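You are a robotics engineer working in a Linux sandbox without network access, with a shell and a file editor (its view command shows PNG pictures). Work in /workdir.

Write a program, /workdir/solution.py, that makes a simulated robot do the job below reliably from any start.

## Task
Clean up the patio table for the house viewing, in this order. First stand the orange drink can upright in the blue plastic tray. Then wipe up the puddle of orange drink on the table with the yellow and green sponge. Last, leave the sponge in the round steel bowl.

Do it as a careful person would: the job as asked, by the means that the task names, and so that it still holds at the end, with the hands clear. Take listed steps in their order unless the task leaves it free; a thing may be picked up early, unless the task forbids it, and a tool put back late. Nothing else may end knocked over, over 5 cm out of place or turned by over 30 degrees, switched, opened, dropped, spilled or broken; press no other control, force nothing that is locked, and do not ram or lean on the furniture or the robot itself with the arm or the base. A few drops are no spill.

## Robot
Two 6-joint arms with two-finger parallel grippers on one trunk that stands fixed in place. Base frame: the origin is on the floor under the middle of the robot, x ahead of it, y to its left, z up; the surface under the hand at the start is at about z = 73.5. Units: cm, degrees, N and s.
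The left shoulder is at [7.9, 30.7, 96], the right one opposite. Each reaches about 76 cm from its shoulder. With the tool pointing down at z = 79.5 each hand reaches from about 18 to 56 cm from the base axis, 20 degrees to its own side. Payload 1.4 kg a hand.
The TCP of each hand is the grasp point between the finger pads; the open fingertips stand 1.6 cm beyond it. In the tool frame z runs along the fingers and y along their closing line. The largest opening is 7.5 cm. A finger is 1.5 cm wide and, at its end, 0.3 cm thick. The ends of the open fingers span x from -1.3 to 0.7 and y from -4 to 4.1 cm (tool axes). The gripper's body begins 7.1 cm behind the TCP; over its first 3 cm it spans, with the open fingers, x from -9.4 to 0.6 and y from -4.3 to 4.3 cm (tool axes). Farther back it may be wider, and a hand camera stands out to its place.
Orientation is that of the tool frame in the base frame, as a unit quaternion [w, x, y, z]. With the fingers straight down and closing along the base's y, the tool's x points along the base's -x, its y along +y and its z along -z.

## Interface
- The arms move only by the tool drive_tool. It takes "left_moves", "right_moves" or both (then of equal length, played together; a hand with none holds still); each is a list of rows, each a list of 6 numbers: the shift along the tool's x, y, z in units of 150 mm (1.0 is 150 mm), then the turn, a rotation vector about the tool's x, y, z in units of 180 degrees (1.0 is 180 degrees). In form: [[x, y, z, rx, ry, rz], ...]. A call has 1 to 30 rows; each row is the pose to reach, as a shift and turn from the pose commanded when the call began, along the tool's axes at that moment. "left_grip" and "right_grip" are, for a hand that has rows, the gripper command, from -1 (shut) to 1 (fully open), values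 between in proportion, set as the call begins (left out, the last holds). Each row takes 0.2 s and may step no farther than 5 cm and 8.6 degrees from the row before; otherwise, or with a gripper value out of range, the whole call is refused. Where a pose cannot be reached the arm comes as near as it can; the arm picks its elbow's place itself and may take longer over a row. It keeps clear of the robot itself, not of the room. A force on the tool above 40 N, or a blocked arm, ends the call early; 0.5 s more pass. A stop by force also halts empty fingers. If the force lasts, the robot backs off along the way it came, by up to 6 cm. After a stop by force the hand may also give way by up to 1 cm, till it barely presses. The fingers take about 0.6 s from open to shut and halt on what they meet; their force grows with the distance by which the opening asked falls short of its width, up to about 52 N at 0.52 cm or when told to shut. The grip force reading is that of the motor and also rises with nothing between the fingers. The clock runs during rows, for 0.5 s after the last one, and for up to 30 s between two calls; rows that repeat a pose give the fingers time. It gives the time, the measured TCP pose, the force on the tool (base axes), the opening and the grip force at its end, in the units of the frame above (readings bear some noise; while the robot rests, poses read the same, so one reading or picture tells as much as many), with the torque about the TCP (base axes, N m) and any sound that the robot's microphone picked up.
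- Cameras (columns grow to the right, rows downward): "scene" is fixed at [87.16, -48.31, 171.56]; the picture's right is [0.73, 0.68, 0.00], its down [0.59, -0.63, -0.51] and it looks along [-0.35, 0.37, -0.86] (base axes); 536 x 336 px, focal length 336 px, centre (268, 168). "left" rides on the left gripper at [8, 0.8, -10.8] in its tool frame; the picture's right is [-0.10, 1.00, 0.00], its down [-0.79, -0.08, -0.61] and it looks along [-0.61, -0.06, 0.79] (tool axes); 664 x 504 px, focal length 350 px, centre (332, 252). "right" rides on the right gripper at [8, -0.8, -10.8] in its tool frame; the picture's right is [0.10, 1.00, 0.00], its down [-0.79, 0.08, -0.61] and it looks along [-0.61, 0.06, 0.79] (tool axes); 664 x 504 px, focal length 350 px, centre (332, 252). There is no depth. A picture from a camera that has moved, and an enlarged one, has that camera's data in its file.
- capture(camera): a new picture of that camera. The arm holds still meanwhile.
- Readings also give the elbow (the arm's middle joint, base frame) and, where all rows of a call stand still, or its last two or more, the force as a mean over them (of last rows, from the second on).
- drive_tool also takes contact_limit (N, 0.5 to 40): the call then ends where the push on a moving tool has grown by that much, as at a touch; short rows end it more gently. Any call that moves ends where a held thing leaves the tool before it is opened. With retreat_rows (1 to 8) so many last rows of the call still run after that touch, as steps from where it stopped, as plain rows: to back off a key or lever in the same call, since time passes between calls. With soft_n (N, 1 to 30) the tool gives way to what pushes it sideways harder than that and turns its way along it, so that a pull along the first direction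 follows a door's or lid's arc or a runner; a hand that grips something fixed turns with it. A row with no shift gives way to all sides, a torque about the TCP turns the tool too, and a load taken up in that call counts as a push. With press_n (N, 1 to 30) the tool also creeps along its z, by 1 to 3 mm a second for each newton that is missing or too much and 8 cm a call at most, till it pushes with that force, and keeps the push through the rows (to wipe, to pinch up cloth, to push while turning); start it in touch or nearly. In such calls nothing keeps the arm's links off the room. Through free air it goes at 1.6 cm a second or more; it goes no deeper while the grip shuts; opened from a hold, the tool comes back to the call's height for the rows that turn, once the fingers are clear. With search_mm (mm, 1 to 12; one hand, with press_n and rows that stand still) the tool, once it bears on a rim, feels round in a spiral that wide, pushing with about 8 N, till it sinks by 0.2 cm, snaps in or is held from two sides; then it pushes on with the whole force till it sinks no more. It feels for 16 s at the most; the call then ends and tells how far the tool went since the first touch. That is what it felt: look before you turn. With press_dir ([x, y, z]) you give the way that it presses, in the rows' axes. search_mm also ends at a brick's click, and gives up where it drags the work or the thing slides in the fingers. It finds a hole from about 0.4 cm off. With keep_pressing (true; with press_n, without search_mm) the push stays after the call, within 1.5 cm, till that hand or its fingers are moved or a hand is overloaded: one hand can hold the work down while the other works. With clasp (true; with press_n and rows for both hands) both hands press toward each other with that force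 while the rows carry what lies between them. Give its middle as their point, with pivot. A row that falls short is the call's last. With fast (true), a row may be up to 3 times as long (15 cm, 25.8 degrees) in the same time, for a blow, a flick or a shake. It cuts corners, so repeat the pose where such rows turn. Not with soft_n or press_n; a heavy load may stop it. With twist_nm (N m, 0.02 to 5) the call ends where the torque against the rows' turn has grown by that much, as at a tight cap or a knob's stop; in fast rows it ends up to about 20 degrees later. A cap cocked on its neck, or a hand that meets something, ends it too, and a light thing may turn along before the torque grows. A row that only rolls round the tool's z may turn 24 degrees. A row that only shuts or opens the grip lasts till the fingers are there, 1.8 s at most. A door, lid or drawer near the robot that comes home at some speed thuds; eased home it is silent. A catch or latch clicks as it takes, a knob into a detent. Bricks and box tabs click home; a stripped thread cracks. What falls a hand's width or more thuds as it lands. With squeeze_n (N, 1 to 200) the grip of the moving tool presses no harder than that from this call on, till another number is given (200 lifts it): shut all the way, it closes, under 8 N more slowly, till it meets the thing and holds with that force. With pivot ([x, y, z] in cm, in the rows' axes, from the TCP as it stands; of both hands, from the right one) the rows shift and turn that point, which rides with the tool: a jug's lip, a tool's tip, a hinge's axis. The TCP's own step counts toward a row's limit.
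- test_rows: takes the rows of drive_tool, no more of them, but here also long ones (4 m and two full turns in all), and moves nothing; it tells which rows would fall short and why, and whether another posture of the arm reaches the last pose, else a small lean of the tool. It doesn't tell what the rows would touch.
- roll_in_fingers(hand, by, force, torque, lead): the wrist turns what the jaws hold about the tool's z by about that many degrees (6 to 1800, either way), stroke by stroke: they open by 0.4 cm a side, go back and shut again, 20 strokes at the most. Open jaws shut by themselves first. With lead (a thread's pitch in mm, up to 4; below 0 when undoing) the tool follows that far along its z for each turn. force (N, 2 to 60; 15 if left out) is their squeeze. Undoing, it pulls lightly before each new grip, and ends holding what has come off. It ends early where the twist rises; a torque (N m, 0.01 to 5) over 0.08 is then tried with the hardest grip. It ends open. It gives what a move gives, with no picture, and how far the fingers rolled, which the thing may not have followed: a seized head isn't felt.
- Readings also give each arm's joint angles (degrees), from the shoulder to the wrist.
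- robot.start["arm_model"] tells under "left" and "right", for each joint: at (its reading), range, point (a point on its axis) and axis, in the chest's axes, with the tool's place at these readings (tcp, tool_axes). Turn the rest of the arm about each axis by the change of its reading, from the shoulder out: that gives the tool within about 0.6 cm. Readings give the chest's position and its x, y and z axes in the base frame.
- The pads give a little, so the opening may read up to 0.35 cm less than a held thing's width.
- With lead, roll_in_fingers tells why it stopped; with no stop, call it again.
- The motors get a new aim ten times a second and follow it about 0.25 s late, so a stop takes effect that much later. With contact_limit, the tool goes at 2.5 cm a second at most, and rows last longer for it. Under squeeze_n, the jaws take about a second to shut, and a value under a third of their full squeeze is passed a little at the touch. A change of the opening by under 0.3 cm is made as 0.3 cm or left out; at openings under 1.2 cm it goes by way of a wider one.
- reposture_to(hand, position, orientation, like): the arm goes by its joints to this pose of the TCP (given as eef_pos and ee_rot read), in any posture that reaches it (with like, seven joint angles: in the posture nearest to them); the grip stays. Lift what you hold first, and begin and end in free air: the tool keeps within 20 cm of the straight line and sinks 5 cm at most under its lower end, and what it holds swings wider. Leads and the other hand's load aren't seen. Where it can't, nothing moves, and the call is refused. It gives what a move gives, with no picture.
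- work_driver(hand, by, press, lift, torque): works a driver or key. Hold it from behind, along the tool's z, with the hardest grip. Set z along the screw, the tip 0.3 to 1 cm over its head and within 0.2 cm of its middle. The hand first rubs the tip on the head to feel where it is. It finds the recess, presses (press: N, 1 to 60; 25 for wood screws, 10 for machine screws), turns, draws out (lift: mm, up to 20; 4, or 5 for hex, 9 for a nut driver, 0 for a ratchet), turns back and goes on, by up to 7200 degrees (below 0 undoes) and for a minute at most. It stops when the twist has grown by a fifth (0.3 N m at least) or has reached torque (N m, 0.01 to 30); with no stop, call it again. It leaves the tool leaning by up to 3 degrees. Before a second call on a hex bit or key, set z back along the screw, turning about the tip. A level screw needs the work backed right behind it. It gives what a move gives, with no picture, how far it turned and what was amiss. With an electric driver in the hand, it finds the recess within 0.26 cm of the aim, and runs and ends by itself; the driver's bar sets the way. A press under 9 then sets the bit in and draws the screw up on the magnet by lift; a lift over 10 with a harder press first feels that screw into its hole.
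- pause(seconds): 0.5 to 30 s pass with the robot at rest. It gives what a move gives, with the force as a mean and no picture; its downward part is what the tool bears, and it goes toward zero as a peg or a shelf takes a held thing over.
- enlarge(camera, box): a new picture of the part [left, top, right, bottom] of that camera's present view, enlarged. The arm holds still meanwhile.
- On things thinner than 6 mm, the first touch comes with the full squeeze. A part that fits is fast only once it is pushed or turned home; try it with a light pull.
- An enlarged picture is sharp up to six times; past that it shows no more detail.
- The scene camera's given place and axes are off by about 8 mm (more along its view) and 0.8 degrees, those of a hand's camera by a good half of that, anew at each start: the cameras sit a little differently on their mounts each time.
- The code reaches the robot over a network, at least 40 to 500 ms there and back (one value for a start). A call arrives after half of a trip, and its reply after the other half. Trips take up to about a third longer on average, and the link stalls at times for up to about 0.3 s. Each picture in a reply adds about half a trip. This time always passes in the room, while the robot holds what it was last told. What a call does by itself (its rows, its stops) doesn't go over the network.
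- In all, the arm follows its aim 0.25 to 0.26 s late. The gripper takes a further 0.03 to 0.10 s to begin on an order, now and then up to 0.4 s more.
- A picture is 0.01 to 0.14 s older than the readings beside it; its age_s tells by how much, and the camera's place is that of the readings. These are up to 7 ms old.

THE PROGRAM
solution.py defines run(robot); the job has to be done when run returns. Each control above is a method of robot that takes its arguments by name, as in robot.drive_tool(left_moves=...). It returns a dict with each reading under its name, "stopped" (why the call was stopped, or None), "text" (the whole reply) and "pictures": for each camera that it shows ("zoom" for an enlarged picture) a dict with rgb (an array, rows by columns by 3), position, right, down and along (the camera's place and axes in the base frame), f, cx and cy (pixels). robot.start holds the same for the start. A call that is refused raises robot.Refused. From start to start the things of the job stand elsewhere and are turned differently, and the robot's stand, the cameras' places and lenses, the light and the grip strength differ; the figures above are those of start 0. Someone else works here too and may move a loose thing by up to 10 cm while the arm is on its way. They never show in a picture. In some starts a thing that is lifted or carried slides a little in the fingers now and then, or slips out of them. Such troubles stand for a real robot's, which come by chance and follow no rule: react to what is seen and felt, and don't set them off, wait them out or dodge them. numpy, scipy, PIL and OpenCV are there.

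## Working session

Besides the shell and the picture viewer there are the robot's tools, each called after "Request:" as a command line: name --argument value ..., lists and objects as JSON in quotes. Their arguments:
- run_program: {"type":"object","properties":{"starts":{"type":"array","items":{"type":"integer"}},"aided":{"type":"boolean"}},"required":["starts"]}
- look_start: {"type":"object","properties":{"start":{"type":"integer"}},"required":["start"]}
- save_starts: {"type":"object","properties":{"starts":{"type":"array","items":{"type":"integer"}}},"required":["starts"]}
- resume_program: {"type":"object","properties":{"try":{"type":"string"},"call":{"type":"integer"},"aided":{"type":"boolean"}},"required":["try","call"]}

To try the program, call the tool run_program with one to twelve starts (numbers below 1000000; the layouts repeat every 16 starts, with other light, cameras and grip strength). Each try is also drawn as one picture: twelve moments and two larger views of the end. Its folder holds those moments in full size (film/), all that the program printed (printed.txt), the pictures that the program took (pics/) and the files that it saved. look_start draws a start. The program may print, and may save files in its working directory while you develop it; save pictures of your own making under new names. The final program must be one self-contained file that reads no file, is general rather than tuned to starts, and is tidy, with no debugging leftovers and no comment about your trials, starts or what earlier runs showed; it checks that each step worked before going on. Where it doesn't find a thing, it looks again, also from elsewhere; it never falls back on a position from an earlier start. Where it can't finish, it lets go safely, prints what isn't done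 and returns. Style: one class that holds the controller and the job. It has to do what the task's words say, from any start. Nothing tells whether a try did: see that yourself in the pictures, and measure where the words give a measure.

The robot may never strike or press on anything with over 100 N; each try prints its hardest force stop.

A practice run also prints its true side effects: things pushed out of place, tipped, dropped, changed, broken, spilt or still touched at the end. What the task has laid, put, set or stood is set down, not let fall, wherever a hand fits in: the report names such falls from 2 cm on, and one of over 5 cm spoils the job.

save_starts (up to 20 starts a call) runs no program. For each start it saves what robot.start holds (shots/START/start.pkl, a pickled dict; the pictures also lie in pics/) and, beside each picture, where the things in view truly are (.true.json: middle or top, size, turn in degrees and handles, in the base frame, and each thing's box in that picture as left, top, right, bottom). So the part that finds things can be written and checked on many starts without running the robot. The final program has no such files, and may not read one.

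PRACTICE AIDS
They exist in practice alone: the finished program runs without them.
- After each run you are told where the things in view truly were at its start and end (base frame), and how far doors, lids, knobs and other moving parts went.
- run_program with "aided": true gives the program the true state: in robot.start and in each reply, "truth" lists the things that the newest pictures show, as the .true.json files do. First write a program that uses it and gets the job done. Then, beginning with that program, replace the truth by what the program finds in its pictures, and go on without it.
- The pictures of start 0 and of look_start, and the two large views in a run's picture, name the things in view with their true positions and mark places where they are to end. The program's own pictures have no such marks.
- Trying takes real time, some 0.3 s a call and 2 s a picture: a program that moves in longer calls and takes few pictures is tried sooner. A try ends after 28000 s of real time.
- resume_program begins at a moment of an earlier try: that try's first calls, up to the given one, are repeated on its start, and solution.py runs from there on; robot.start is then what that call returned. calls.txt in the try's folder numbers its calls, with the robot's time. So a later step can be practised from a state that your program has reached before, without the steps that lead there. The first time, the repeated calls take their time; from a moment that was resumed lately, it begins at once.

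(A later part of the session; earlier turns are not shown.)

```bash
cd /workdir; sed -n 1,410p src/job.py
```

```text
# ---------------------------------------------------------------- the job

SWERVES = (0, 15, -15, 30, -30, 45, -45, 60, -60, 75, -75)
WATCHING = (22, 20, 30)  # swing, pitch and reach of a hand that watches the table
WIPING_FORCE, DRAGGING_FORCE = 4.5, 3.0
CARRY_HEIGHT, CARRY_PACE = 2.5, 1.3
PITCHES = {"can": [*range(40, 85, 5), 30, 20], "sponge": range(10, 55, 5)}
# Ways to stand the can in the tray, the safest first: (risk, offset along the tray, offset across it, tilt, swerve, stretch).
LANDINGS = sorted(((length / 3.5) ** 4 + abs(length) / 20 + (width / 1.1) ** 2 + tilt / 3 + abs(swerve) / 30 + stretch / 5,
                   length, width, tilt, swerve, stretch) for length, width, tilt, swerve, stretch in itertools.product(
    (0, 1.5, -1.5, 3, -3, 4.2, -4.2, 5, -5, 5.8, -5.8), np.arange(-5, 6) * 0.65, (0, 4, 8, 12), SWERVES[:5], (0, 6)))
BEAM = hull_of(np.array([[-10.0, -45], [16.5, -45], [16.5, 45], [-10, 45]]))


class TableClearer:
    """The controller and the job. A step that goes wrong raises RuntimeError and is tried again from a fresh look."""

    def __init__(self, robot):
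        self.robot, self.reading = robot, robot.start
        self.state, self.cov = np.zeros(len(FIRST_SPREAD)), np.diag(FIRST_SPREAD ** 2)
        self.known, self.doubted = {}, set(POSTURES)  # the posture of each thing on the table; those to look for
        self.puddle, self.wet, self.ground = None, None, None
        self.arms, self.tried = {}, []
        for hand in HANDS:
            tcp, rot = self.measured(hand)
            view = make_view(robot.start["pictures"][hand], hand)
            self.arms[hand] = SimpleNamespace(held=None, lens=rot.T @ (view.origin - tcp), lens_axes=view.axes @ rot,
                                              offsets=[], looked_from=joints(hand, tcp, rot))
            self.resync(hand)

    # ------------------------------------------------------------ moving

    def measured(self, hand):
        w, x, y, z = self.reading[hand + "_ee_rot"]
        return np.array(self.reading[hand + "_eef_pos"], float), Rotation.from_quat([x, y, z, w]).as_matrix()

    def posed(self, hand, angles):
        """Where the tool truly is at these joint readings."""
        return arm_pose(hand, angles + self.state[SLOTS[hand]][8:])[:2]

    def tool(self, hand):
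        return self.posed(hand, joints(hand, *self.measured(hand)))

    def angles_for(self, hand, tcp, rot):
        """The joint readings at which the tool truly has this pose."""
        return joints(hand, tcp, rot) - self.state[SLOTS[hand]][8:]

    def resync(self, hand):
        """Take the measured pose for the commanded one, as the robot does after a stop."""
        arm = self.arms[hand]
        arm.command = self.measured(hand)
        arm.aim, arm.lead, arm.trim, arm.force = joints(hand, *arm.command), np.zeros(6), np.zeros(6), np.zeros(3)
        arm.adrift = True

    def send(self, hand, poses, **options):
        """Command a run of poses, in as many rows and calls as it takes."""
        arm, steps = self.arms[hand], []
        for (start, start_rot), (end, end_rot) in zip([arm.command, *poses], poses):
            swing = turn_between(start_rot, end_rot)
            count = math.ceil(max(np.linalg.norm(end - start) / 4.8, np.linalg.norm(swing) / 8.2, 0.01))
            steps += [(start + (end - start) * (i + 1) / count, start_rot @ turn(swing * (i + 1) / count)) for i in range(count)]
        for first in range(0, len(steps), 30):
            (origin, axes), chunk = arm.command, steps[first:first + 30]
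            rows = [np.r_[axes.T @ (tcp - origin) / 15, turn_between(axes, rot) / 180].tolist() for tcp, rot in chunk]
            self.reading = self.robot.drive_tool(**{hand + "_moves": rows}, **options)
            arm.command = chunk[-1]
            if self.reading["stopped"] or "out of reach" in self.reading["text"]:
                self.resync(hand)
                raise RuntimeError(f"the {hand} arm stopped: {self.reading['stopped'] or 'it cannot get there'}")
            if arm.held and not self.gripping(hand):
                self.reading = self.robot.pause(seconds=0.5)
                if not self.gripping(hand):
                    raise RuntimeError(f"the {arm.held.thing} slipped from the fingers")

    def follow(self, hand, path, push=(0, 0, 0)):
        """Follow a path of joint angles, commanding ahead by the joints' friction, the load and the wanted push."""
        arm, poses = self.arms[hand], []
        force = np.array(push, float) + (arm.held.weight if arm.held else 0) * UP
        for angles in path:
            arm.lead = np.clip(arm.lead + 2 * (angles - arm.aim), -FRICTION, FRICTION)
            arm.trim = arm.trim * np.exp(-abs(angles - arm.aim) / 6)
            arm.force = arm.force + np.clip(force - arm.force, -1.5, 1.5)
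            arm.aim = angles
            command = angles + arm.lead + arm.trim + flex(hand, angles, arm.force)
            poses.append(arm_pose(hand, np.clip(command, *JOINT_LIMITS))[:2])
        self.send(hand, poses + poses[-1:])

    def aimed(self, hand):
        return self.posed(hand, self.arms[hand].aim)

    def slide(self, hand, tcp, rot, pace=1.5, push=(0, 0, 0)):
        """Move in a straight line."""
        start, start_rot = self.aimed(hand)
        swing = turn_between(start_rot, rot)
        shares = eased(max(np.linalg.norm(tcp - start), 2 * pace * np.any(push)), np.linalg.norm(swing), pace)
        self.follow(hand, [self.angles_for(hand, start + share * (tcp - start), start_rot @ turn(share * swing)) for share in shares], push)

    def route(self, hand, tcp, rot, pace=3.0, hover=False):
        """Joint angles that swing the arm to a pose, rising over whatever is in the way. With hover it doesn't come down at the end."""
        arm, obstacles = self.arms[hand], self.obstacles()
        start, goal = arm.aim, self.angles_for(hand, tcp, rot)
        way = [self.posed(hand, start + share * (goal - start)) for share in np.linspace(0, 1, 41)]
        way = [(np.r_[place[:2], z], axes) for (place, axes), z in zip(way, np.linspace(way[0][0][2], tcp[2], 41))]
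        marks = mileage(way)
        lifts = np.array([self.intrusion(*pose, obstacles, arm.held, margin=2.6 if arm.held else 1.6) for pose in way])
        if arm.held:
            lifts = np.maximum(lifts, [TABLE + 1.5 - (place + arm.held.points @ axes.T)[:, 2].min() for place, axes in way])
        lifts = np.maximum((lifts - abs(marks - marks[:, None])).max(1), 0)
        way = [way[0], *((place + lift * UP, axes) for (place, axes), lift in zip(way, lifts)), *way[-1:] * (not hover)]
        angles = np.array([self.angles_for(hand, *pose) for pose in way])
        marks = np.r_[0, np.cumsum(np.maximum(np.diff(mileage(way)), abs(np.diff(angles, axis=0)[:, 1:3]).max(1) / 1.3) + 1e-6)]
        stops = marks[-1] * eased(marks[-1], 0, pace)
        return np.array([np.interp(stops, marks, joint) for joint in angles.T]).T

    def travel(self, hand, tcp, rot, **options):
        """Follow the route to a pose. The other arm makes way if it has to."""
        path, other = self.route(hand, tcp, rot, **options), OTHER[hand]
        if not arms_apart(hand, path, [self.arms[other].aim]):
            self.rest(other, *WATCHING, clear_of=path)
        self.follow(hand, path)

    def settle(self, hand, within=0.5, across=0.5):
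        """Trim the command till the tool, hanging free, is where it is aimed. Across counts along the fingers' closing line."""
        arm = self.arms[hand]
        for _ in range(4):
            (tcp, rot), (goal, goal_rot, _) = self.measured(hand), arm_pose(hand, arm.aim)
            askew = np.linalg.norm(turn_between(rot, goal_rot))
            if np.linalg.norm(goal - tcp) < within and abs((goal - tcp) @ rot[:, 1]) < across and askew < 4 * within:
                return
            arm.trim = np.clip(arm.trim + 0.8 * (arm.aim - joints(hand, tcp, rot)), -3, 3)
            self.follow(hand, [arm.aim])

    def set_fingers(self, hand, width, squeeze=None):
        options = {hand + "_grip": width / 3.75 - 1, **({"squeeze_n": squeeze} if squeeze else {})}
        self.send(hand, [self.arms[hand].command], **options)

    def gripping(self, hand):
        return self.reading[hand + "_grip_width"] > 1.5 and self.reading[hand + "_grasp_force"] > 1.0

    def take(self, hand, thing, pitch, squeeze, widths):
        """Shut the fingers on a thing, check the grip, note how the thing sits in the hand and lift it off the table."""
        self.set_fingers(hand, 0, squeeze)
        self.send(hand, [self.arms[hand].command] * 2)
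        if not (self.gripping(hand) and widths[0] < self.reading[hand + "_grip_width"] < widths[1]):
            raise RuntimeError(f"the fingers missed the {thing}")
        tcp, rot = self.tool(hand)
        self.arms[hand].held = SimpleNamespace(thing=thing, kind=self.known[thing], points=(self.body(thing) - tcp) @ rot, pitch=pitch,
                                               height=tcp[2] - TABLE, origin=(tcp, rot), weight=CAN_WEIGHT * (thing == "can"))
        del self.known[thing]
        tcp, rot = self.aimed(hand)
        self.slide(hand, tcp + CARRY_HEIGHT * UP, rot, pace=0.6)

    def set_down(self, hand, tcp, rot):
        """Lower the held thing to a pose and on till it rests. Tells how far above the pose it came to rest."""
        weight = self.arms[hand].held.weight
        self.slide(hand, tcp + 1.2 * UP, rot)
        for depth in (0.5, 1.5, 2.5, 3.5):
            before = self.tool(hand)[0][2]
            self.slide(hand, tcp - 0.3 * depth * UP, rot, pace=0.6, push=-min(weight + 1, depth + weight / 2) * UP)
            if depth > 0.5 and before - self.tool(hand)[0][2] < 0.25:
                break
        return self.tool(hand)[0][2] - tcp[2]

    def let_go(self, hand):
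        """Relax the arm where it stands, so that it doesn't spring, and open the fingers."""
        arm, (tcp, rot) = self.arms[hand], self.tool(hand)
        if arm.held:
            thing = arm.held.thing
            self.state, self.cov = loosened(self.state, self.cov, thing, [*tcp[:2], math.degrees(math.atan2(-rot[0, 1], rot[1, 1]))])
            self.cov[SLOTS[thing], SLOTS[thing]] = 1, 1, 25
            self.known[thing] = arm.held.kind
            self.doubted.add(thing)
        arm.held, arm.aim, arm.lead, arm.force = None, joints(hand, *self.measured(hand)), np.zeros(6), np.zeros(3)
        self.follow(hand, [arm.aim] * 2)
        self.set_fingers(hand, 7.5)

    def put_down(self, hand, tcp, rot):
        """Carry the held thing to a free place on the table and leave it there."""
        self.travel(hand, tcp + CARRY_HEIGHT * UP, rot, pace=CARRY_PACE, hover=True)
        self.set_down(hand, tcp, rot)
        self.let_go(hand)
        self.slide(hand, tcp - 7 * rot[:, 2] + UP, rot)

    def rest(self, hand, swing=-20, pitch=0, reach=22, clear_of=None):
        """Hold the hand high near its own shoulder, swung inward by swing, or by less where the other arm needs the room."""
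        arm, others = self.arms[hand], [self.arms[OTHER[hand]].aim] if clear_of is None else clear_of
        for yaw in np.arange(swing, -85, -12) * (1 if hand == "right" else -1):
            tcp, rot = BASES[hand] + reach * heading(yaw) + (2 + pitch / 5) * UP, tool_axes(yaw, pitch)
            angles = joints(hand, tcp, rot)
            if arms_apart(hand, [angles], others):
                break
        if abs(angles - arm.aim).max() > 1:
            self.follow(hand, self.route(hand, *self.posed(hand, angles)))
        if arm.adrift and not arm.held:
            orientation = np.roll(Rotation.from_matrix(rot).as_quat(), 1).tolist()
            self.reading = self.robot.reposture_to(hand=hand, position=tcp.tolist(), orientation=orientation)
            arm.command, arm.aim, arm.lead, arm.trim, arm.adrift = (tcp, rot), angles, np.zeros(6), np.zeros(6), False

    # ------------------------------------------------------------ room to move

    def place(self, kind):
        return self.state[SLOTS[kind]]

    def body(self, kind):
        return placed(SHAPES[self.known[kind]][0], self.place(kind))

    def shift_since(self, thing, earlier):
        """How far a thing's ends are from where they were at an earlier pose."""
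        return np.linalg.norm(change_of(self.known[thing], earlier, self.place(thing)) * [1, 1, 0.1])

    def obstacles(self, but=()):
        """Upright prisms (footprint, top) round the things on the table and the robot's own beam."""
        things = [self.body(kind) for kind in self.known if kind not in but]
        return [(hull_of(points[:, :2]), points[:, 2].max()) for points in things] + [(BEAM, 83.0)]

    @staticmethod
    def intrusion(tcp, rot, obstacles, held=None, margin=1.0, fingers=True):
        """By how much the hand, with what it holds, would have to rise to clear the obstacles by margin."""
        balls = [BODY_BALLS, *[FINGER_BALLS] * fingers]
        if held:
            balls.append(np.c_[held.points[::2], np.zeros(len(held.points[::2]))])
        balls = np.vstack(balls)
        centres, radii = tcp + balls[:, :3] @ rot.T, balls[:, 3] + margin
        lift = (TABLE + radii - centres[:, 2])[:len(BODY_BALLS)].max()
        for footprint, top in obstacles:
            gap = np.maximum(outside(footprint, centres[:, :2]), 0)
            near = gap < radii
            if near.any():
                lift = max(lift, (top + np.sqrt(radii[near] ** 2 - gap[near] ** 2) - centres[near, 2]).max())
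        return lift

    def reaches(self, hand, tcp, rot, stretch=0):
        """Whether a pose leaves the joints some reserve. Stretch lets the elbow straighten by so many degrees more."""
        angles = self.angles_for(hand, tcp, rot) + [0, 0, stretch, 0, 0, 0]
        in_limits = (angles > JOINT_LIMITS[0] + JOINT_RESERVE).all() and (angles < JOINT_LIMITS[1] - JOINT_RESERVE).all()
        return in_limits and np.linalg.norm((tcp + rot @ BODY_BALLS[-1, :3] - BASES[hand])[:2]) > 11.5

    def fits(self, hand, tcp, rot, obstacles, **options):
        return self.reaches(hand, tcp, rot) and self.intrusion(tcp, rot, obstacles, **options) <= 0

    def free_spots(self, room, near):
        """Dry points of the table that have this much room round them, the nearest first."""
        spots = np.stack(np.meshgrid(np.arange(20, 90, 3.0), np.arange(-69, 70, 3.0), TABLE), -1).reshape(-1, 3)
        spots = spots[outside(self.ground, spots[:, :2]) < -1.5]
        for footprint in [footprint for footprint, _ in self.obstacles()] + [hull_of(self.puddle[:, :2])]:
            spots = spots[outside(footprint, spots[:, :2]) > room]
        return spots[np.linalg.norm(spots[:, :2] - near[:2], axis=1).argsort()]

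    def regrip(self, hand, serves):
        """Put the held thing down where it can be taken again by a hand, and at a pitch, that serves better."""
        held = self.arms[hand].held
        grasp = self.can_grasp if held.thing == "can" else self.sponge_grasp
        takers = [(taker, pitch) for pitch in PITCHES[held.thing] for taker in HANDS if serves(taker, pitch)]
        for spot, (taker, pitch) in itertools.product(self.free_spots(5.5, self.tool(hand)[0]), takers):
            pose = np.r_[spot[:2], bearing(taker, spot)]
            mine = grasp(hand, held.pitch, pose)
            if mine and all(grasp(taker, pitch, pose + shift * heading(pose[2])) for shift in (-2, 2)):
                self.put_down(hand, *mine)
                self.rest(hand)
                raise RuntimeError(f"the {held.thing} has been put down for a better grip")

    # ------------------------------------------------------------ looking

    def view(self, camera, around=None):
        """A new picture, enlarged round some points if they are given, with the arms and their loads masked out."""
        if around is None:
            view = make_view(self.robot.capture(camera=camera)["pictures"][camera], camera)
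        else:
            whole = make_view(self.robot.start["pictures"][camera], camera)
            pixels, size = project(corrected(whole, self.state), around), np.array(whole.hidden.shape[::-1])
            half = size * min(0.5, max(0.1, (np.ptp(pixels, axis=0) / size).max() / 2))
            middle = np.clip((pixels.min(0) + pixels.max(0)) / 2, half, size - half)
            box = np.r_[middle - half, middle + half].round().astype(int).tolist()
            view = make_view(self.robot.enlarge(camera=camera, box=box)["pictures"]["zoom"], camera)
        if camera in HANDS:
            self.mount(view)
        seen = corrected(view, self.state)
        for hand, arm in self.arms.items():
            tcp, rot = self.tool(hand)
            if arm.held:
                view.hidden |= stencil(view, project(seen, tcp + 1.2 * arm.held.points @ rot.T), 3)
            if hand != camera:
                links = [BASES[hand] - 14 * UP, *arm_pose(hand, joints(hand, *self.measured(hand)))[2], tcp + rot @ [-2, 0, -3.5]]
                ball = lathed((3.8, -3.8), (5.4, 0), (3.8, 3.8))
                for a, b in [*zip(links, links[1:]), (links[-1], tcp + rot @ [4, 0, -11])]:
                    if min((a - seen.origin) @ seen.axes[2], (b - seen.origin) @ seen.axes[2]) > 7:
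                        view.hidden |= stencil(view, project(seen, np.vstack([a + ball, b + ball])))
        view.notes = []  # DEBUG
        return view

    def mount(self, view):
        """Tie a hand camera's view to its tool, calibrated on the open fingers, and mask the gripper."""
        arm, width = self.arms[view.camera], self.reading[view.camera + "_grip_width"]
        view.pivot, view.frame = self.measured(view.camera)[0], view.axes.T @ arm.lens_axes
        view.origin = view.pivot + view.frame @ arm.lens
        if width > 7.4 and len(arm.offsets) < 5:
            arm.offsets.append(mount_offset(view))
        if arm.offsets:
            view.origin = view.origin + view.frame @ np.median(arm.offsets, axis=0)
        for part in gripper_parts(width):
            view.hidden |= stencil(view, project(view, view.pivot + part @ view.frame.T), 6)
        self.drift(view)

    def drift(self, view):
        arm, slot = self.arms[view.camera], SLOTS[view.camera][8:]
        view.angles = joints(view.camera, view.pivot, view.frame)
        self.cov[slot, slot] += JOINT_DRIFT ** 2 * min(1.5, np.linalg.norm(view.angles - arm.looked_from) / 50)
        arm.looked_from = view.angles

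    def look(self, camera, things=tuple(POSTURES), around=None):
        """Take a picture and bring the things' places up to date. The view returned lists what it showed."""
        view = self.view(camera, around)
        view.found = set()
        for thing in things:
            slot, last, match = SLOTS[thing], self.known.get(thing), None
            self.cov[slot, slot] += np.array([0.1, 0.1, 0.3]) ** 2
            for kind in sorted(POSTURES[thing], key=lambda kind: kind != last) * (not self.holder(thing)):
                if not match or match.moved or match.score < 1.15:
                    match = max(match, sighting(view, kind, self.state, self.cov, last), key=lambda fit: fit.score if fit else 0)
            if match:
                self.state[slot[2]] = match.yaw
                if match.moved:
                    self.state, self.cov = loosened(self.state, self.cov, thing, match.state[slot])
                self.state, self.cov = adjust(self.state, self.cov, view, match.edges, match.state, (4, 2, 1.5))
                self.known[thing] = match.kind
                view.found.add(thing)
        self.doubted -= view.found
        return view

    def overviews(self):
        """Cameras in turn, each moved to where it sees a new part of the table."""
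        yield "scene"
        for swing, pitch, reach in (WATCHING, (35, 0, 24), (0, 25, 34), (48, 25, 36), (20, 30, 46), (-15, 10, 28)):
            for hand in HANDS:
                if not self.arms[hand].held:
                    self.rest(hand, swing, pitch, reach)
                    yield hand
                    if swing > 25:
                        self.rest(hand)

    def require(self, *things):
        """Look for those things whose place is in doubt, from one place after another, till each has been seen."""
        cameras = enumerate(self.overviews())
        while missing := self.doubted.intersection(things):
            count, camera = next(cameras, (None, None))
            if not camera:
                raise RuntimeError(f"cannot find the {' or the '.join(sorted(missing))}")
            if count == 1:
                self.known = {thing: kind for thing, kind in self.known.items() if thing not in missing}
            self.look(camera)

    def wet_spots(self, view, middle, reach):
        """Orange patches on the table in a view, the can and the sponge apart, and the points that it could see."""
        seen = corrected(view, self.state)
        for kind in self.known.values():
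            seen.hidden = seen.hidden | stencil(view, outline_of(view, kind, 0, self.state), 3)
        return wet_patches(seen, middle, reach)

    def note_puddle(self, view):
        """Keep the fullest sight of the puddle so far."""
        for patch in self.wet_spots(view, [58, 0], 42)[0] if "can" not in self.doubted else ():
            compact = len(patch) / 16 > 0.6 * area(hull_of(patch[:, :2])) and np.ptp(patch, axis=0).max() < 25
            if compact and len(patch) > (200 if self.puddle is None else 0.85 * len(self.puddle)):
                self.puddle = self.wet = patch

    def survey(self):
        """Find all the things and the puddle. The table is taken to reach as far as they do."""
        self.withdraw()
        for count, camera in enumerate(self.overviews()):
            self.note_puddle(self.look(camera))
            if count >= 2 and not self.doubted and self.puddle is not None:
                self.ground = hull_of(np.vstack([self.puddle, *map(self.body, self.known)])[:, :2])
                return
        raise RuntimeError(f"cannot find the {' or the '.join(sorted(self.doubted) or ['puddle'])}")

    def close_in(self, hand, thing, pose_for):
        """Go to the pose that pose_for gives and look, till the thing is where that pose took it to be."""
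        for _ in range(4):
            expected = self.place(thing).copy()
            self.travel(hand, *pose_for())
            self.settle(hand)
            if thing not in self.look(hand, [thing]).found:
                raise RuntimeError(f"the {thing} is not where it was")
            shift = self.shift_since(thing, expected)
            if shift < 1.5:
                return
            if shift > 4:
                break
        raise RuntimeError(f"the {thing} has been moved")

    def inspect(self, hand, thing, pitch, back, up):
        """Look from a pose in which a hand's camera has a thing before the fingertips."""
        middle, obstacles = placed(np.zeros(3), self.place(thing)), self.obstacles()
        for more, swerve in itertools.product((*range(0, 25, 4), -8, -16, -24), SWERVES):
            yaw = bearing(hand, middle) + swerve
            pose = middle - (back + more / 2) * heading(yaw) + up * UP, tool_axes(yaw, pitch + more)
            if self.fits(hand, *pose, obstacles, margin=2):
                self.travel(hand, *pose)
                return self.look(hand)
        raise RuntimeError(f"the {thing} is out of reach")

    def approach(self, hand, thing, *vantage):
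        """Make sure from near that a thing is about where, and as, the plan for it has it."""
        place, kind = self.place(thing).copy(), self.known[thing]
        if thing not in self.inspect(hand, thing, *vantage).found:
            raise RuntimeError(f"the {thing} is not where it was")
        if self.known[thing] != kind or self.shift_since(thing, place) > 5:
            raise RuntimeError(f"the {thing} has been moved")
```

```bash
cd /workdir; sed -n 411,820p src/job.py
```

```text
    # ------------------------------------------------------------ the can

    @staticmethod
    def can_height(pitch):
        """How high to take the can for the camera to clear the table."""
        return max(7.6, 3.25 - tool_axes(0, pitch)[2] @ BODY_BALLS[-1, :3])

    def can_grasp(self, hand, pitch, pose):
        """The grasp on the standing can at this pitch that swerves least, as (tcp, axes), or None."""
        tcp, obstacles = placed(self.can_height(pitch) * UP, pose), self.obstacles(but=["can"])
        for swerve in SWERVES:
            rot = tool_axes(bearing(hand, tcp) + swerve, pitch)
            if all(self.fits(hand, tcp + shift, rot, obstacles, margin=1.2) for shift in (0, -6.5 * rot[:, 2], 4 * UP)):
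                return tcp, rot
        return None

    def can_landing(self, hand, pitch, height=None):
        """The pose that stands the can most safely in the tray, as (risk, tcp, axes). The risk is infinite if there is none."""
        obstacles, height = self.obstacles(but=["can"]), height or self.can_height(pitch)
        for risk, length, width, tilt, swerve, stretch in LANDINGS:
            foot = placed(np.array([length, width, TRAY_FLOOR]), self.place("tray"))
            yaw, lean = bearing(hand, foot) + swerve, math.radians(tilt)
            tcp = foot + (height * math.cos(lean) + 2.7 * math.sin(lean)) * UP - height * math.sin(lean) * heading(yaw)
            if np.linalg.norm((tcp - BASES[hand])[:2]) < 44 + 33 * math.sin(math.radians(pitch + tilt)):
                rot = tool_axes(yaw, pitch + tilt)
                if all(self.reaches(hand, tcp + up * UP, rot, stretch) for up in (0, 8)) and self.intrusion(tcp, rot, obstacles, margin=0.8) <= 0:
                    return risk, tcp, rot
        return math.inf, None, None

    def plan_can(self, hands=HANDS):
        """The hand and the pitch that serve best both for taking the can and for standing it in the tray."""
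        best = (math.inf, None, None)
        for pitch, hand in itertools.product(PITCHES["can"], hands):
            cost = abs(pitch - 40) / 12 + self.staleness("can", hand, pitch)
            grasp = cost < best[0] and self.can_grasp(hand, pitch, self.place("can"))
            if grasp:
                cost += abs(joints(hand, *grasp)[4]) / 25 + min(self.can_landing(hand, pitch)[0], 25)
                best = min(best, (cost, hand, pitch))
        if best[1] is None:
            raise RuntimeError("the can cannot be reached")
        return best[1:]

    def pick_can(self):
        hand, pitch = self.plan_can()
        self.tried.append(("can", hand, pitch))
        self.rest(OTHER[hand], *WATCHING)
        if self.can_landing(hand, pitch)[0] < math.inf:
            self.inspect(hand, "tray", 38, 14, 20)
        self.approach(hand, "can", 30, 8, 17)
        hand, pitch = self.plan_can([hand])

        def grasp(back):
            found = self.can_grasp(hand, pitch, self.place("can"))
            if not found:
                raise RuntimeError("the can has no room round it")
            return found[0] - back * found[1][:, 2], found[1]

        self.close_in(hand, "can", lambda: grasp(6.5))
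        self.slide(hand, *grasp(5))
        self.settle(hand, 0.6, 0.25)
        self.slide(hand, *grasp(0), pace=1.0)
        self.settle(hand, 0.6)
        self.take(hand, "can", pitch, 35, (5.7, 7.0))
        return hand

    def hover_over(self, hand, thing, landing):
        """Carry the held thing to above its landing in the tray or bowl, checked with the other cameras. Gives the landing."""
        for _ in range(4):
            expected, (_, tcp, rot) = self.place(thing).copy(), landing()
            if tcp is None:
                raise RuntimeError(f"the {thing} is out of reach")
            self.travel(hand, tcp + CARRY_HEIGHT * UP, rot, pace=CARRY_PACE, hover=True)
            for camera in ("scene", OTHER[hand]):
                self.look(camera, [thing])
            if self.shift_since(thing, expected) < 1.5:
                return tcp, rot
        raise RuntimeError(f"the {thing} has been moved")

    def stand_can_in_tray(self):
        hand = self.holder("can")
        if not hand:
            self.require("tray", "can")
            if self.can_is_in_tray():
                return
            hand = self.pick_can()
        held = self.arms[hand].held
        risk = self.can_landing(hand, held.pitch, held.height)[0]
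        if risk > 8:
            self.regrip(hand, lambda taker, pitch: self.can_landing(taker, pitch)[0] < min(risk - 5, 15))
        if self.set_down(hand, *self.hover_over(hand, "tray", lambda: self.can_landing(hand, held.pitch, held.height))) > 3.5:
            raise RuntimeError("the can came down on the tray's rim")
        self.let_go(hand)
        tcp, rot = self.aimed(hand)
        self.slide(hand, tcp - 7 * rot[:, 2] + UP, rot)
        self.inspect(hand, "can", 30, 10, 20)
        self.require("can")
        if not self.can_is_in_tray():
            raise RuntimeError("the can does not stand in the tray")

    def can_is_in_tray(self):
        floor = hull_of(placed(slab(18, 12, 1, 0), self.place("tray"))[:, :2])
        return self.known["can"] == "can" and outside(floor, self.place("can")[:2]) < 0

    # ------------------------------------------------------------ the sponge

    @staticmethod
    def sponge_height(pitch):
        return 1.1 + 1.6 * math.cos(math.radians(pitch))

    def sponge_grasp(self, hand, pitch, pose):
        """The grasp across the sponge's width at this pitch, as (tcp, axes), or None."""
        tcp, obstacles = placed(self.sponge_height(pitch) * UP, pose), self.obstacles(but=["sponge"])
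        radial = bearing(hand, tcp)
        swerve = (pose[2] - radial + 90) % 180 - 90
        for yaw in (radial + swerve, radial + swerve - math.copysign(180, swerve)):
            rot = tool_axes(yaw, pitch)
            if all(self.fits(hand, tcp - back * rot[:, 2], rot, obstacles) for back in (0, 9)):
                return tcp, rot
        return None

    def sponge_drag(self, hand, pitch):
        """The shortest pull with the fingertips that brings the sponge within grasp, as (first tcp, last tcp, axes), or None.

        They press on it behind its middle, where it doesn't tip.
        """
        pose, obstacles, size = self.place("sponge"), self.obstacles(but=["sponge"]), SHAPES[self.known["sponge"]][0].max(0)
        radial, sides = bearing(hand, pose), np.array([heading(pose[2]), heading(pose[2] + 90)])
        for length, swerve in itertools.product(range(6, 31, 3), SWERVES):
            way = -heading(radial + swerve)
            shifts = np.linspace(0, length, 1 + length // 3)[:, None] * way
            swept = np.vstack([self.body("sponge")[:20] + shift for shift in shifts[1:]])
            if any(outside(footprint, swept[:, :2]).min() < 1 for footprint, _ in obstacles):
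                continue
            if not all(self.sponge_grasp(hand, pitch, pose + (length - short) * way) for short in (0, 2.5)):
                continue
            touch = placed((size[2] - 0.15) * UP, pose) - ((sides @ way) * [0.6, 0.42 * size[1]]) @ sides
            for roll, lean in itertools.product((0, 80, -80), range(20, 75, 5)):
                rot = tool_axes(radial, lean, roll)
                path = touch - rot @ [0.6, 0, 1.8] + shifts
                if all(self.reaches(hand, tcp + 2 * UP, rot) and self.fits(hand, tcp - UP, rot, obstacles, margin=0.6) for tcp in path):
                    return path[0], path[-1], rot
        return None

    def strokes(self, hand, pitch, spots):
        """Overlapping sideways strokes over the spots, as (share covered, axes, ends of each stroke)."""
        obstacles, height = self.obstacles(but=["sponge"]), self.sponge_height(pitch)
        sponge = SimpleNamespace(points=(SHAPES["sponge"][0] - height * UP) @ tool_axes(0, pitch))
        best = (0, None, [])
        for swerve in SWERVES:
            yaw = bearing(hand, spots.mean(0)) + swerve
            forward, sideways, rot = heading(yaw), heading(yaw + 90), tool_axes(yaw, pitch)
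            u, v = spots @ forward, spots @ sideways
            spare = max(0, np.ptp(u) - 5)
            covered, ends = np.zeros(len(spots), bool), []
            for lane in (u.min() + u.max()) / 2 + np.linspace(-spare / 2, spare / 2, 1 + math.ceil(spare / 4)):
                under = abs(u - lane) < 4
                if not under.any():
                    continue
                marks = np.arange(v[under].min() - 2, v[under].max() + 2.5)
                stops = [lane * forward + mark * sideways + (TABLE + height) * UP for mark in marks]
                free = [self.fits(hand, stop, rot, obstacles, held=sponge, margin=0.8) for stop in stops]
                run = max((list(group) for ok, group in itertools.groupby(range(len(free)), free.__getitem__) if ok), key=len, default=[])
                if len(run) >= 3:
                    covered |= under & (v > marks[run[0]] - 2) & (v < marks[run[-1]] + 2)
                    ends.append((stops[run[0]], stops[run[-1]]))
            if covered.mean() > best[0]:
                best = covered.mean(), rot, ends
            if covered.all():
                break
        return best

    def bowl_landing(self, hand, pitch):
        """The pose that lays the sponge in the bowl, as (risk, tcp, axes). The risk is infinite if there is none."""
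        middle = placed(np.zeros(3), self.place("bowl"))
        others, everything = self.obstacles(but=["bowl", "sponge"]), self.obstacles(but=["sponge"])
        for tilt, short, swerve in itertools.product((0, -8, 8, -16, 16, 24, 32), (0, 1), SWERVES):
            yaw = bearing(hand, middle) + swerve
            height = BOWL_FLOOR + self.sponge_height(pitch) + 4 * abs(math.sin(math.radians(tilt)))
            tcp, rot = middle - short * heading(yaw) + height * UP, tool_axes(yaw, pitch + tilt)
            clear = self.fits(hand, tcp, rot, others) and self.intrusion(tcp, rot, everything, margin=0.5, fingers=False) <= 0
            if clear and self.reaches(hand, tcp + 8 * UP, rot):
                return abs(tilt) / 16, tcp, rot
        return math.inf, None, None

    def plan_sponge(self, spots, hands=HANDS):
        """The hand and the pitch that serve best for taking the sponge, wiping the spots and reaching the bowl."""
        best = (math.inf, None, None)
        for pitch, hand in itertools.product(PITCHES["sponge"], hands):
            cost = pitch / 20 + self.staleness("sponge", hand, pitch)
            if cost < best[0]:
                cost += min(self.bowl_landing(hand, pitch)[0], 6)
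            if cost < best[0] and not self.sponge_grasp(hand, pitch, self.place("sponge")):
                drag = self.sponge_drag(hand, pitch)
                cost += 1.7 + np.linalg.norm(drag[1] - drag[0]) / 15 + abs(drag[2][2, 1]) if drag else math.inf
            if cost < best[0] and spots is not None:
                cost += 40 * (1 - self.strokes(hand, pitch, spots)[0])
            if cost < best[0]:
                best = cost, hand, pitch
        if best[1] is None:
            raise RuntimeError("the sponge cannot be reached")
        return best[1:]

    def drag_sponge(self, hand, pitch):
        """Press on the sponge and draw it nearer."""
        def drag():
            found = self.sponge_drag(hand, pitch)
            if not found:
                raise RuntimeError("the sponge cannot be drawn nearer")
            return found

        def above():
            start, _, rot = drag()
            return start - 7 * rot[:, 2] + UP, rot

        self.close_in(hand, "sponge", above)
        start, end, rot = drag()
        self.set_fingers(hand, 2.5 if abs(rot[2, 1]) < 0.1 else 0.3)
        self.slide(hand, start + 2 * UP, rot)
        self.settle(hand)
        self.slide(hand, start - 0.4 * UP, rot, pace=0.6, push=-DRAGGING_FORCE * UP)
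        length = np.linalg.norm(end - start)
        for tcp in np.linspace(start, end, 2 + int(length / 6))[1:]:
            self.slide(hand, tcp - 0.4 * UP, rot, pace=1.0, push=DRAGGING_FORCE * (0.6 * (end - start) / length - UP))
            if self.tool(hand)[0][2] < tcp[2] - 1.5:
                break
        self.state[SLOTS["sponge"][:2]] += (self.tool(hand)[0] - start)[:2]
        self.cov[SLOTS["sponge"], SLOTS["sponge"]] += np.array([4, 4, 30]) ** 2
        self.slide(hand, tcp + 4 * UP, rot)
        self.set_fingers(hand, 7.5)

    def pick_sponge(self, spots):
        self.require("sponge", "bowl")
        hand, pitch = self.plan_sponge(spots)
        self.tried.append(("sponge", hand, pitch))
        self.rest(OTHER[hand], *WATCHING)
        self.approach(hand, "sponge", 15, 8, 18)
        for _ in range(4):
            hand, pitch = self.plan_sponge(spots, [hand])
            if self.sponge_grasp(hand, pitch, self.place("sponge")):
                break
            self.drag_sponge(hand, pitch)
            if "sponge" not in self.inspect(hand, "sponge", 15, 8, 18).found:
                raise RuntimeError("the sponge is not where it was drawn to")

        def grasp(back):
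            found = self.sponge_grasp(hand, pitch, self.place("sponge"))
            if not found:
                raise RuntimeError("the sponge is out of reach")
            return found[0] - back * found[1][:, 2], found[1]

        self.close_in(hand, "sponge", lambda: grasp(9))
        for _ in range(3):
            self.slide(hand, *grasp(3.6))
            self.settle(hand)
            self.look(hand, ["sponge"])
            self.slide(hand, *grasp(3.3))
            self.settle(hand, 0.6, 0.2)
            self.slide(hand, *grasp(0), pace=1.0)
            self.settle(hand)
            self.look(hand, ["sponge"])
            tcp, rot = self.tool(hand)
            if abs((placed(2.5 * UP, self.place("sponge")) - tcp) @ rot[:, 1]) < 0.45:
                break
        self.take(hand, "sponge", pitch, 8, (1.6, 6.6))
        return hand

    def wipe(self, hand, spots):
        share, rot, strokes = self.strokes(hand, self.arms[hand].held.pitch, spots)
        if share < 0.5:
            self.regrip(hand, lambda taker, pitch: self.strokes(taker, pitch, spots)[0] > share + 0.3)
        if not strokes:
            raise RuntimeError("the puddle is out of reach")
        self.travel(hand, strokes[0][0] + CARRY_HEIGHT * UP, rot, pace=2.0)
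        self.settle(hand, 0.6)
        self.slide(hand, strokes[0][0], rot, pace=1.0)
        at = strokes[0][0]
        for stop in [stop for first, last in strokes for stop in (first, last, first)]:
            way = (stop - at) / max(np.linalg.norm(stop - at), 1)
            self.slide(hand, stop - 0.4 * UP, rot, push=WIPING_FORCE * (0.5 * way - UP))
            at = stop
        self.slide(hand, at + CARRY_HEIGHT * UP, rot)

    def step_aside(self, hand, spots):
        """Hold the sponge just above that free part of the table where the arm hides these spots least."""
        held, obstacles = self.arms[hand].held, self.obstacles()
        line_of_sight = cKDTree(np.linspace(spots.mean(0), self.robot.start["pictures"]["scene"]["position"], 50))
        poses = [(spot + (held.height + CARRY_HEIGHT) * UP, tool_axes(bearing(hand, spot), held.pitch))
                 for spot in self.free_spots(5, spots.mean(0))]
        poses = [pose for pose in poses if self.fits(hand, *pose, obstacles, held=held)]

        def clearance(pose):
            return min(15, line_of_sight.query([pose[0], *arm_pose(hand, joints(hand, *pose))[2]])[0].min())

        self.travel(hand, *max(poses, key=clearance, default=(held.origin[0] + CARRY_HEIGHT * UP, held.origin[1])), pace=2.0)

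    def remains(self, hand):
        """The wet spots that the cameras see where the puddle was."""
        middle, outline = self.puddle.mean(0), hull_of(self.puddle[:, :2])
        spots, unseen = [np.zeros((0, 3))], self.puddle
        self.rest(OTHER[hand], *WATCHING)
        for _ in range(3):
            self.step_aside(hand, unseen)
            for camera in ("scene", OTHER[hand]):
                view = self.look(camera, ["tray", "can", "bowl"], middle + ring(16, 0) if camera == "scene" else None)
                patches, shown = self.wet_spots(view, middle, 16)
                spots += [patch for patch in patches if outside(outline, patch[:, :2]).min() < 4]
                if len(shown) and len(unseen):
                    unseen = unseen[cKDTree(shown).query(unseen)[0] > 0.5]
            if len(unseen) < 0.02 * len(self.puddle):
                break
        return np.vstack(spots)

    def wipe_puddle(self):
        hand = self.holder("sponge") or self.pick_sponge(self.wet)
        for count in range(4):
            self.wipe(hand, self.wet)
            left = self.remains(hand)
            if len(left) <= 10 * count:
                return
            self.wet = left
        print("Not done: some of the puddle does not come off.")

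    def sponge_is_in_bowl(self, hand):
        """Whether a look into the bowl from above shows enough of the sponge's colours."""
        view = corrected(self.inspect(hand, "bowl", 5, 4, 22), self.state)
        middle = placed((BOWL_FLOOR + 3) * UP, self.place("bowl"))
        cells = np.stack(np.meshgrid(*[np.arange(-7, 7, 0.25)] * 2, 0), -1).reshape(-1, 3)
        pixels = project(view, middle + cells[np.linalg.norm(cells, axis=1) < 7])
        return (sample(colour_mask(view, "sponge", True), pixels) * visible(view, pixels)).sum() / 16 > 18

    def leave_sponge_in_bowl(self):
        self.require("bowl")
        hand = self.holder("sponge")
        if not hand:
            nearer = min(HANDS, key=lambda hand: np.linalg.norm(BASES[hand][:2] - self.place("bowl")[:2]))
            if self.sponge_is_in_bowl(nearer):
                return
            hand = self.pick_sponge(None)
        held = self.arms[hand].held
        if self.bowl_landing(hand, held.pitch)[0] == math.inf:
            self.regrip(hand, lambda taker, pitch: self.bowl_landing(taker, pitch)[0] < math.inf)
        if self.set_down(hand, *self.hover_over(hand, "bowl", lambda: self.bowl_landing(hand, held.pitch))) > 2.5:
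            raise RuntimeError("the sponge came down on the bowl's rim")
        self.let_go(hand)
        tcp, rot = self.aimed(hand)
        self.slide(hand, tcp - 2 * rot[:, 2] + 6 * UP, rot)
        if not self.sponge_is_in_bowl(hand):
            raise RuntimeError("the sponge is not in the bowl")

    # ------------------------------------------------------------ the whole

    def holder(self, thing):
        return next((hand for hand, arm in self.arms.items() if arm.held and arm.held.thing == thing), None)

    def staleness(self, thing, hand, pitch):
        """What it costs to repeat a way of taking a thing that has gone wrong before."""
        pitches = [tried[2] for tried in self.tried if tried[:2] == (thing, hand)]
        return sum(0.5 + (earlier == pitch) for earlier in pitches[2:])

    def recover(self):
        """After a mishap: back off, keeping what is still held, and look at the table again."""
        for hand, arm in self.arms.items():
            if not (arm.held and self.gripping(hand)) and (arm.held or self.reading[hand + "_grip_width"] < 7.3):
                self.let_go(hand)
            tcp, rot = self.aimed(hand)
            if tcp[2] < TABLE + 16:
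                self.slide(hand, tcp + (CARRY_HEIGHT * UP if arm.held else 2 * UP - 7 * rot[:, 2]), rot)
        self.doubted = set(POSTURES)
        for hand, arm in self.arms.items():
            if not arm.held:
                self.rest(hand)
        for camera in itertools.islice(self.overviews(), 3):
            self.look(camera)

    def attempt(self, action):
        try:
            action()
            return True
        except (RuntimeError, self.robot.Refused) as mishap:
            print(f"{action.__name__.replace('_', ' ')}: {mishap}")
            return False

    def put_back(self):
        """Set down whatever is still held where it was taken from."""
        for hand, arm in self.arms.items():
            if arm.held:
                self.put_down(hand, *arm.held.origin)

    def withdraw(self):
        for hand in HANDS:
            self.rest(hand)

    def run(self):
        steps = [self.survey, self.stand_can_in_tray, self.wipe_puddle, self.leave_sponge_in_bowl]
        while steps:
            for _ in range(8):
                if self.attempt(steps[0]):
                    break
                self.attempt(self.recover)
            else:
                print("Not done: " + ", ".join(step.__name__.replace("_", " ") for step in steps) + ".")
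                self.attempt(self.put_back)
                break
            steps.pop(0)
        self.attempt(self.withdraw)


def run(robot):
    TableClearer(robot).run()
```

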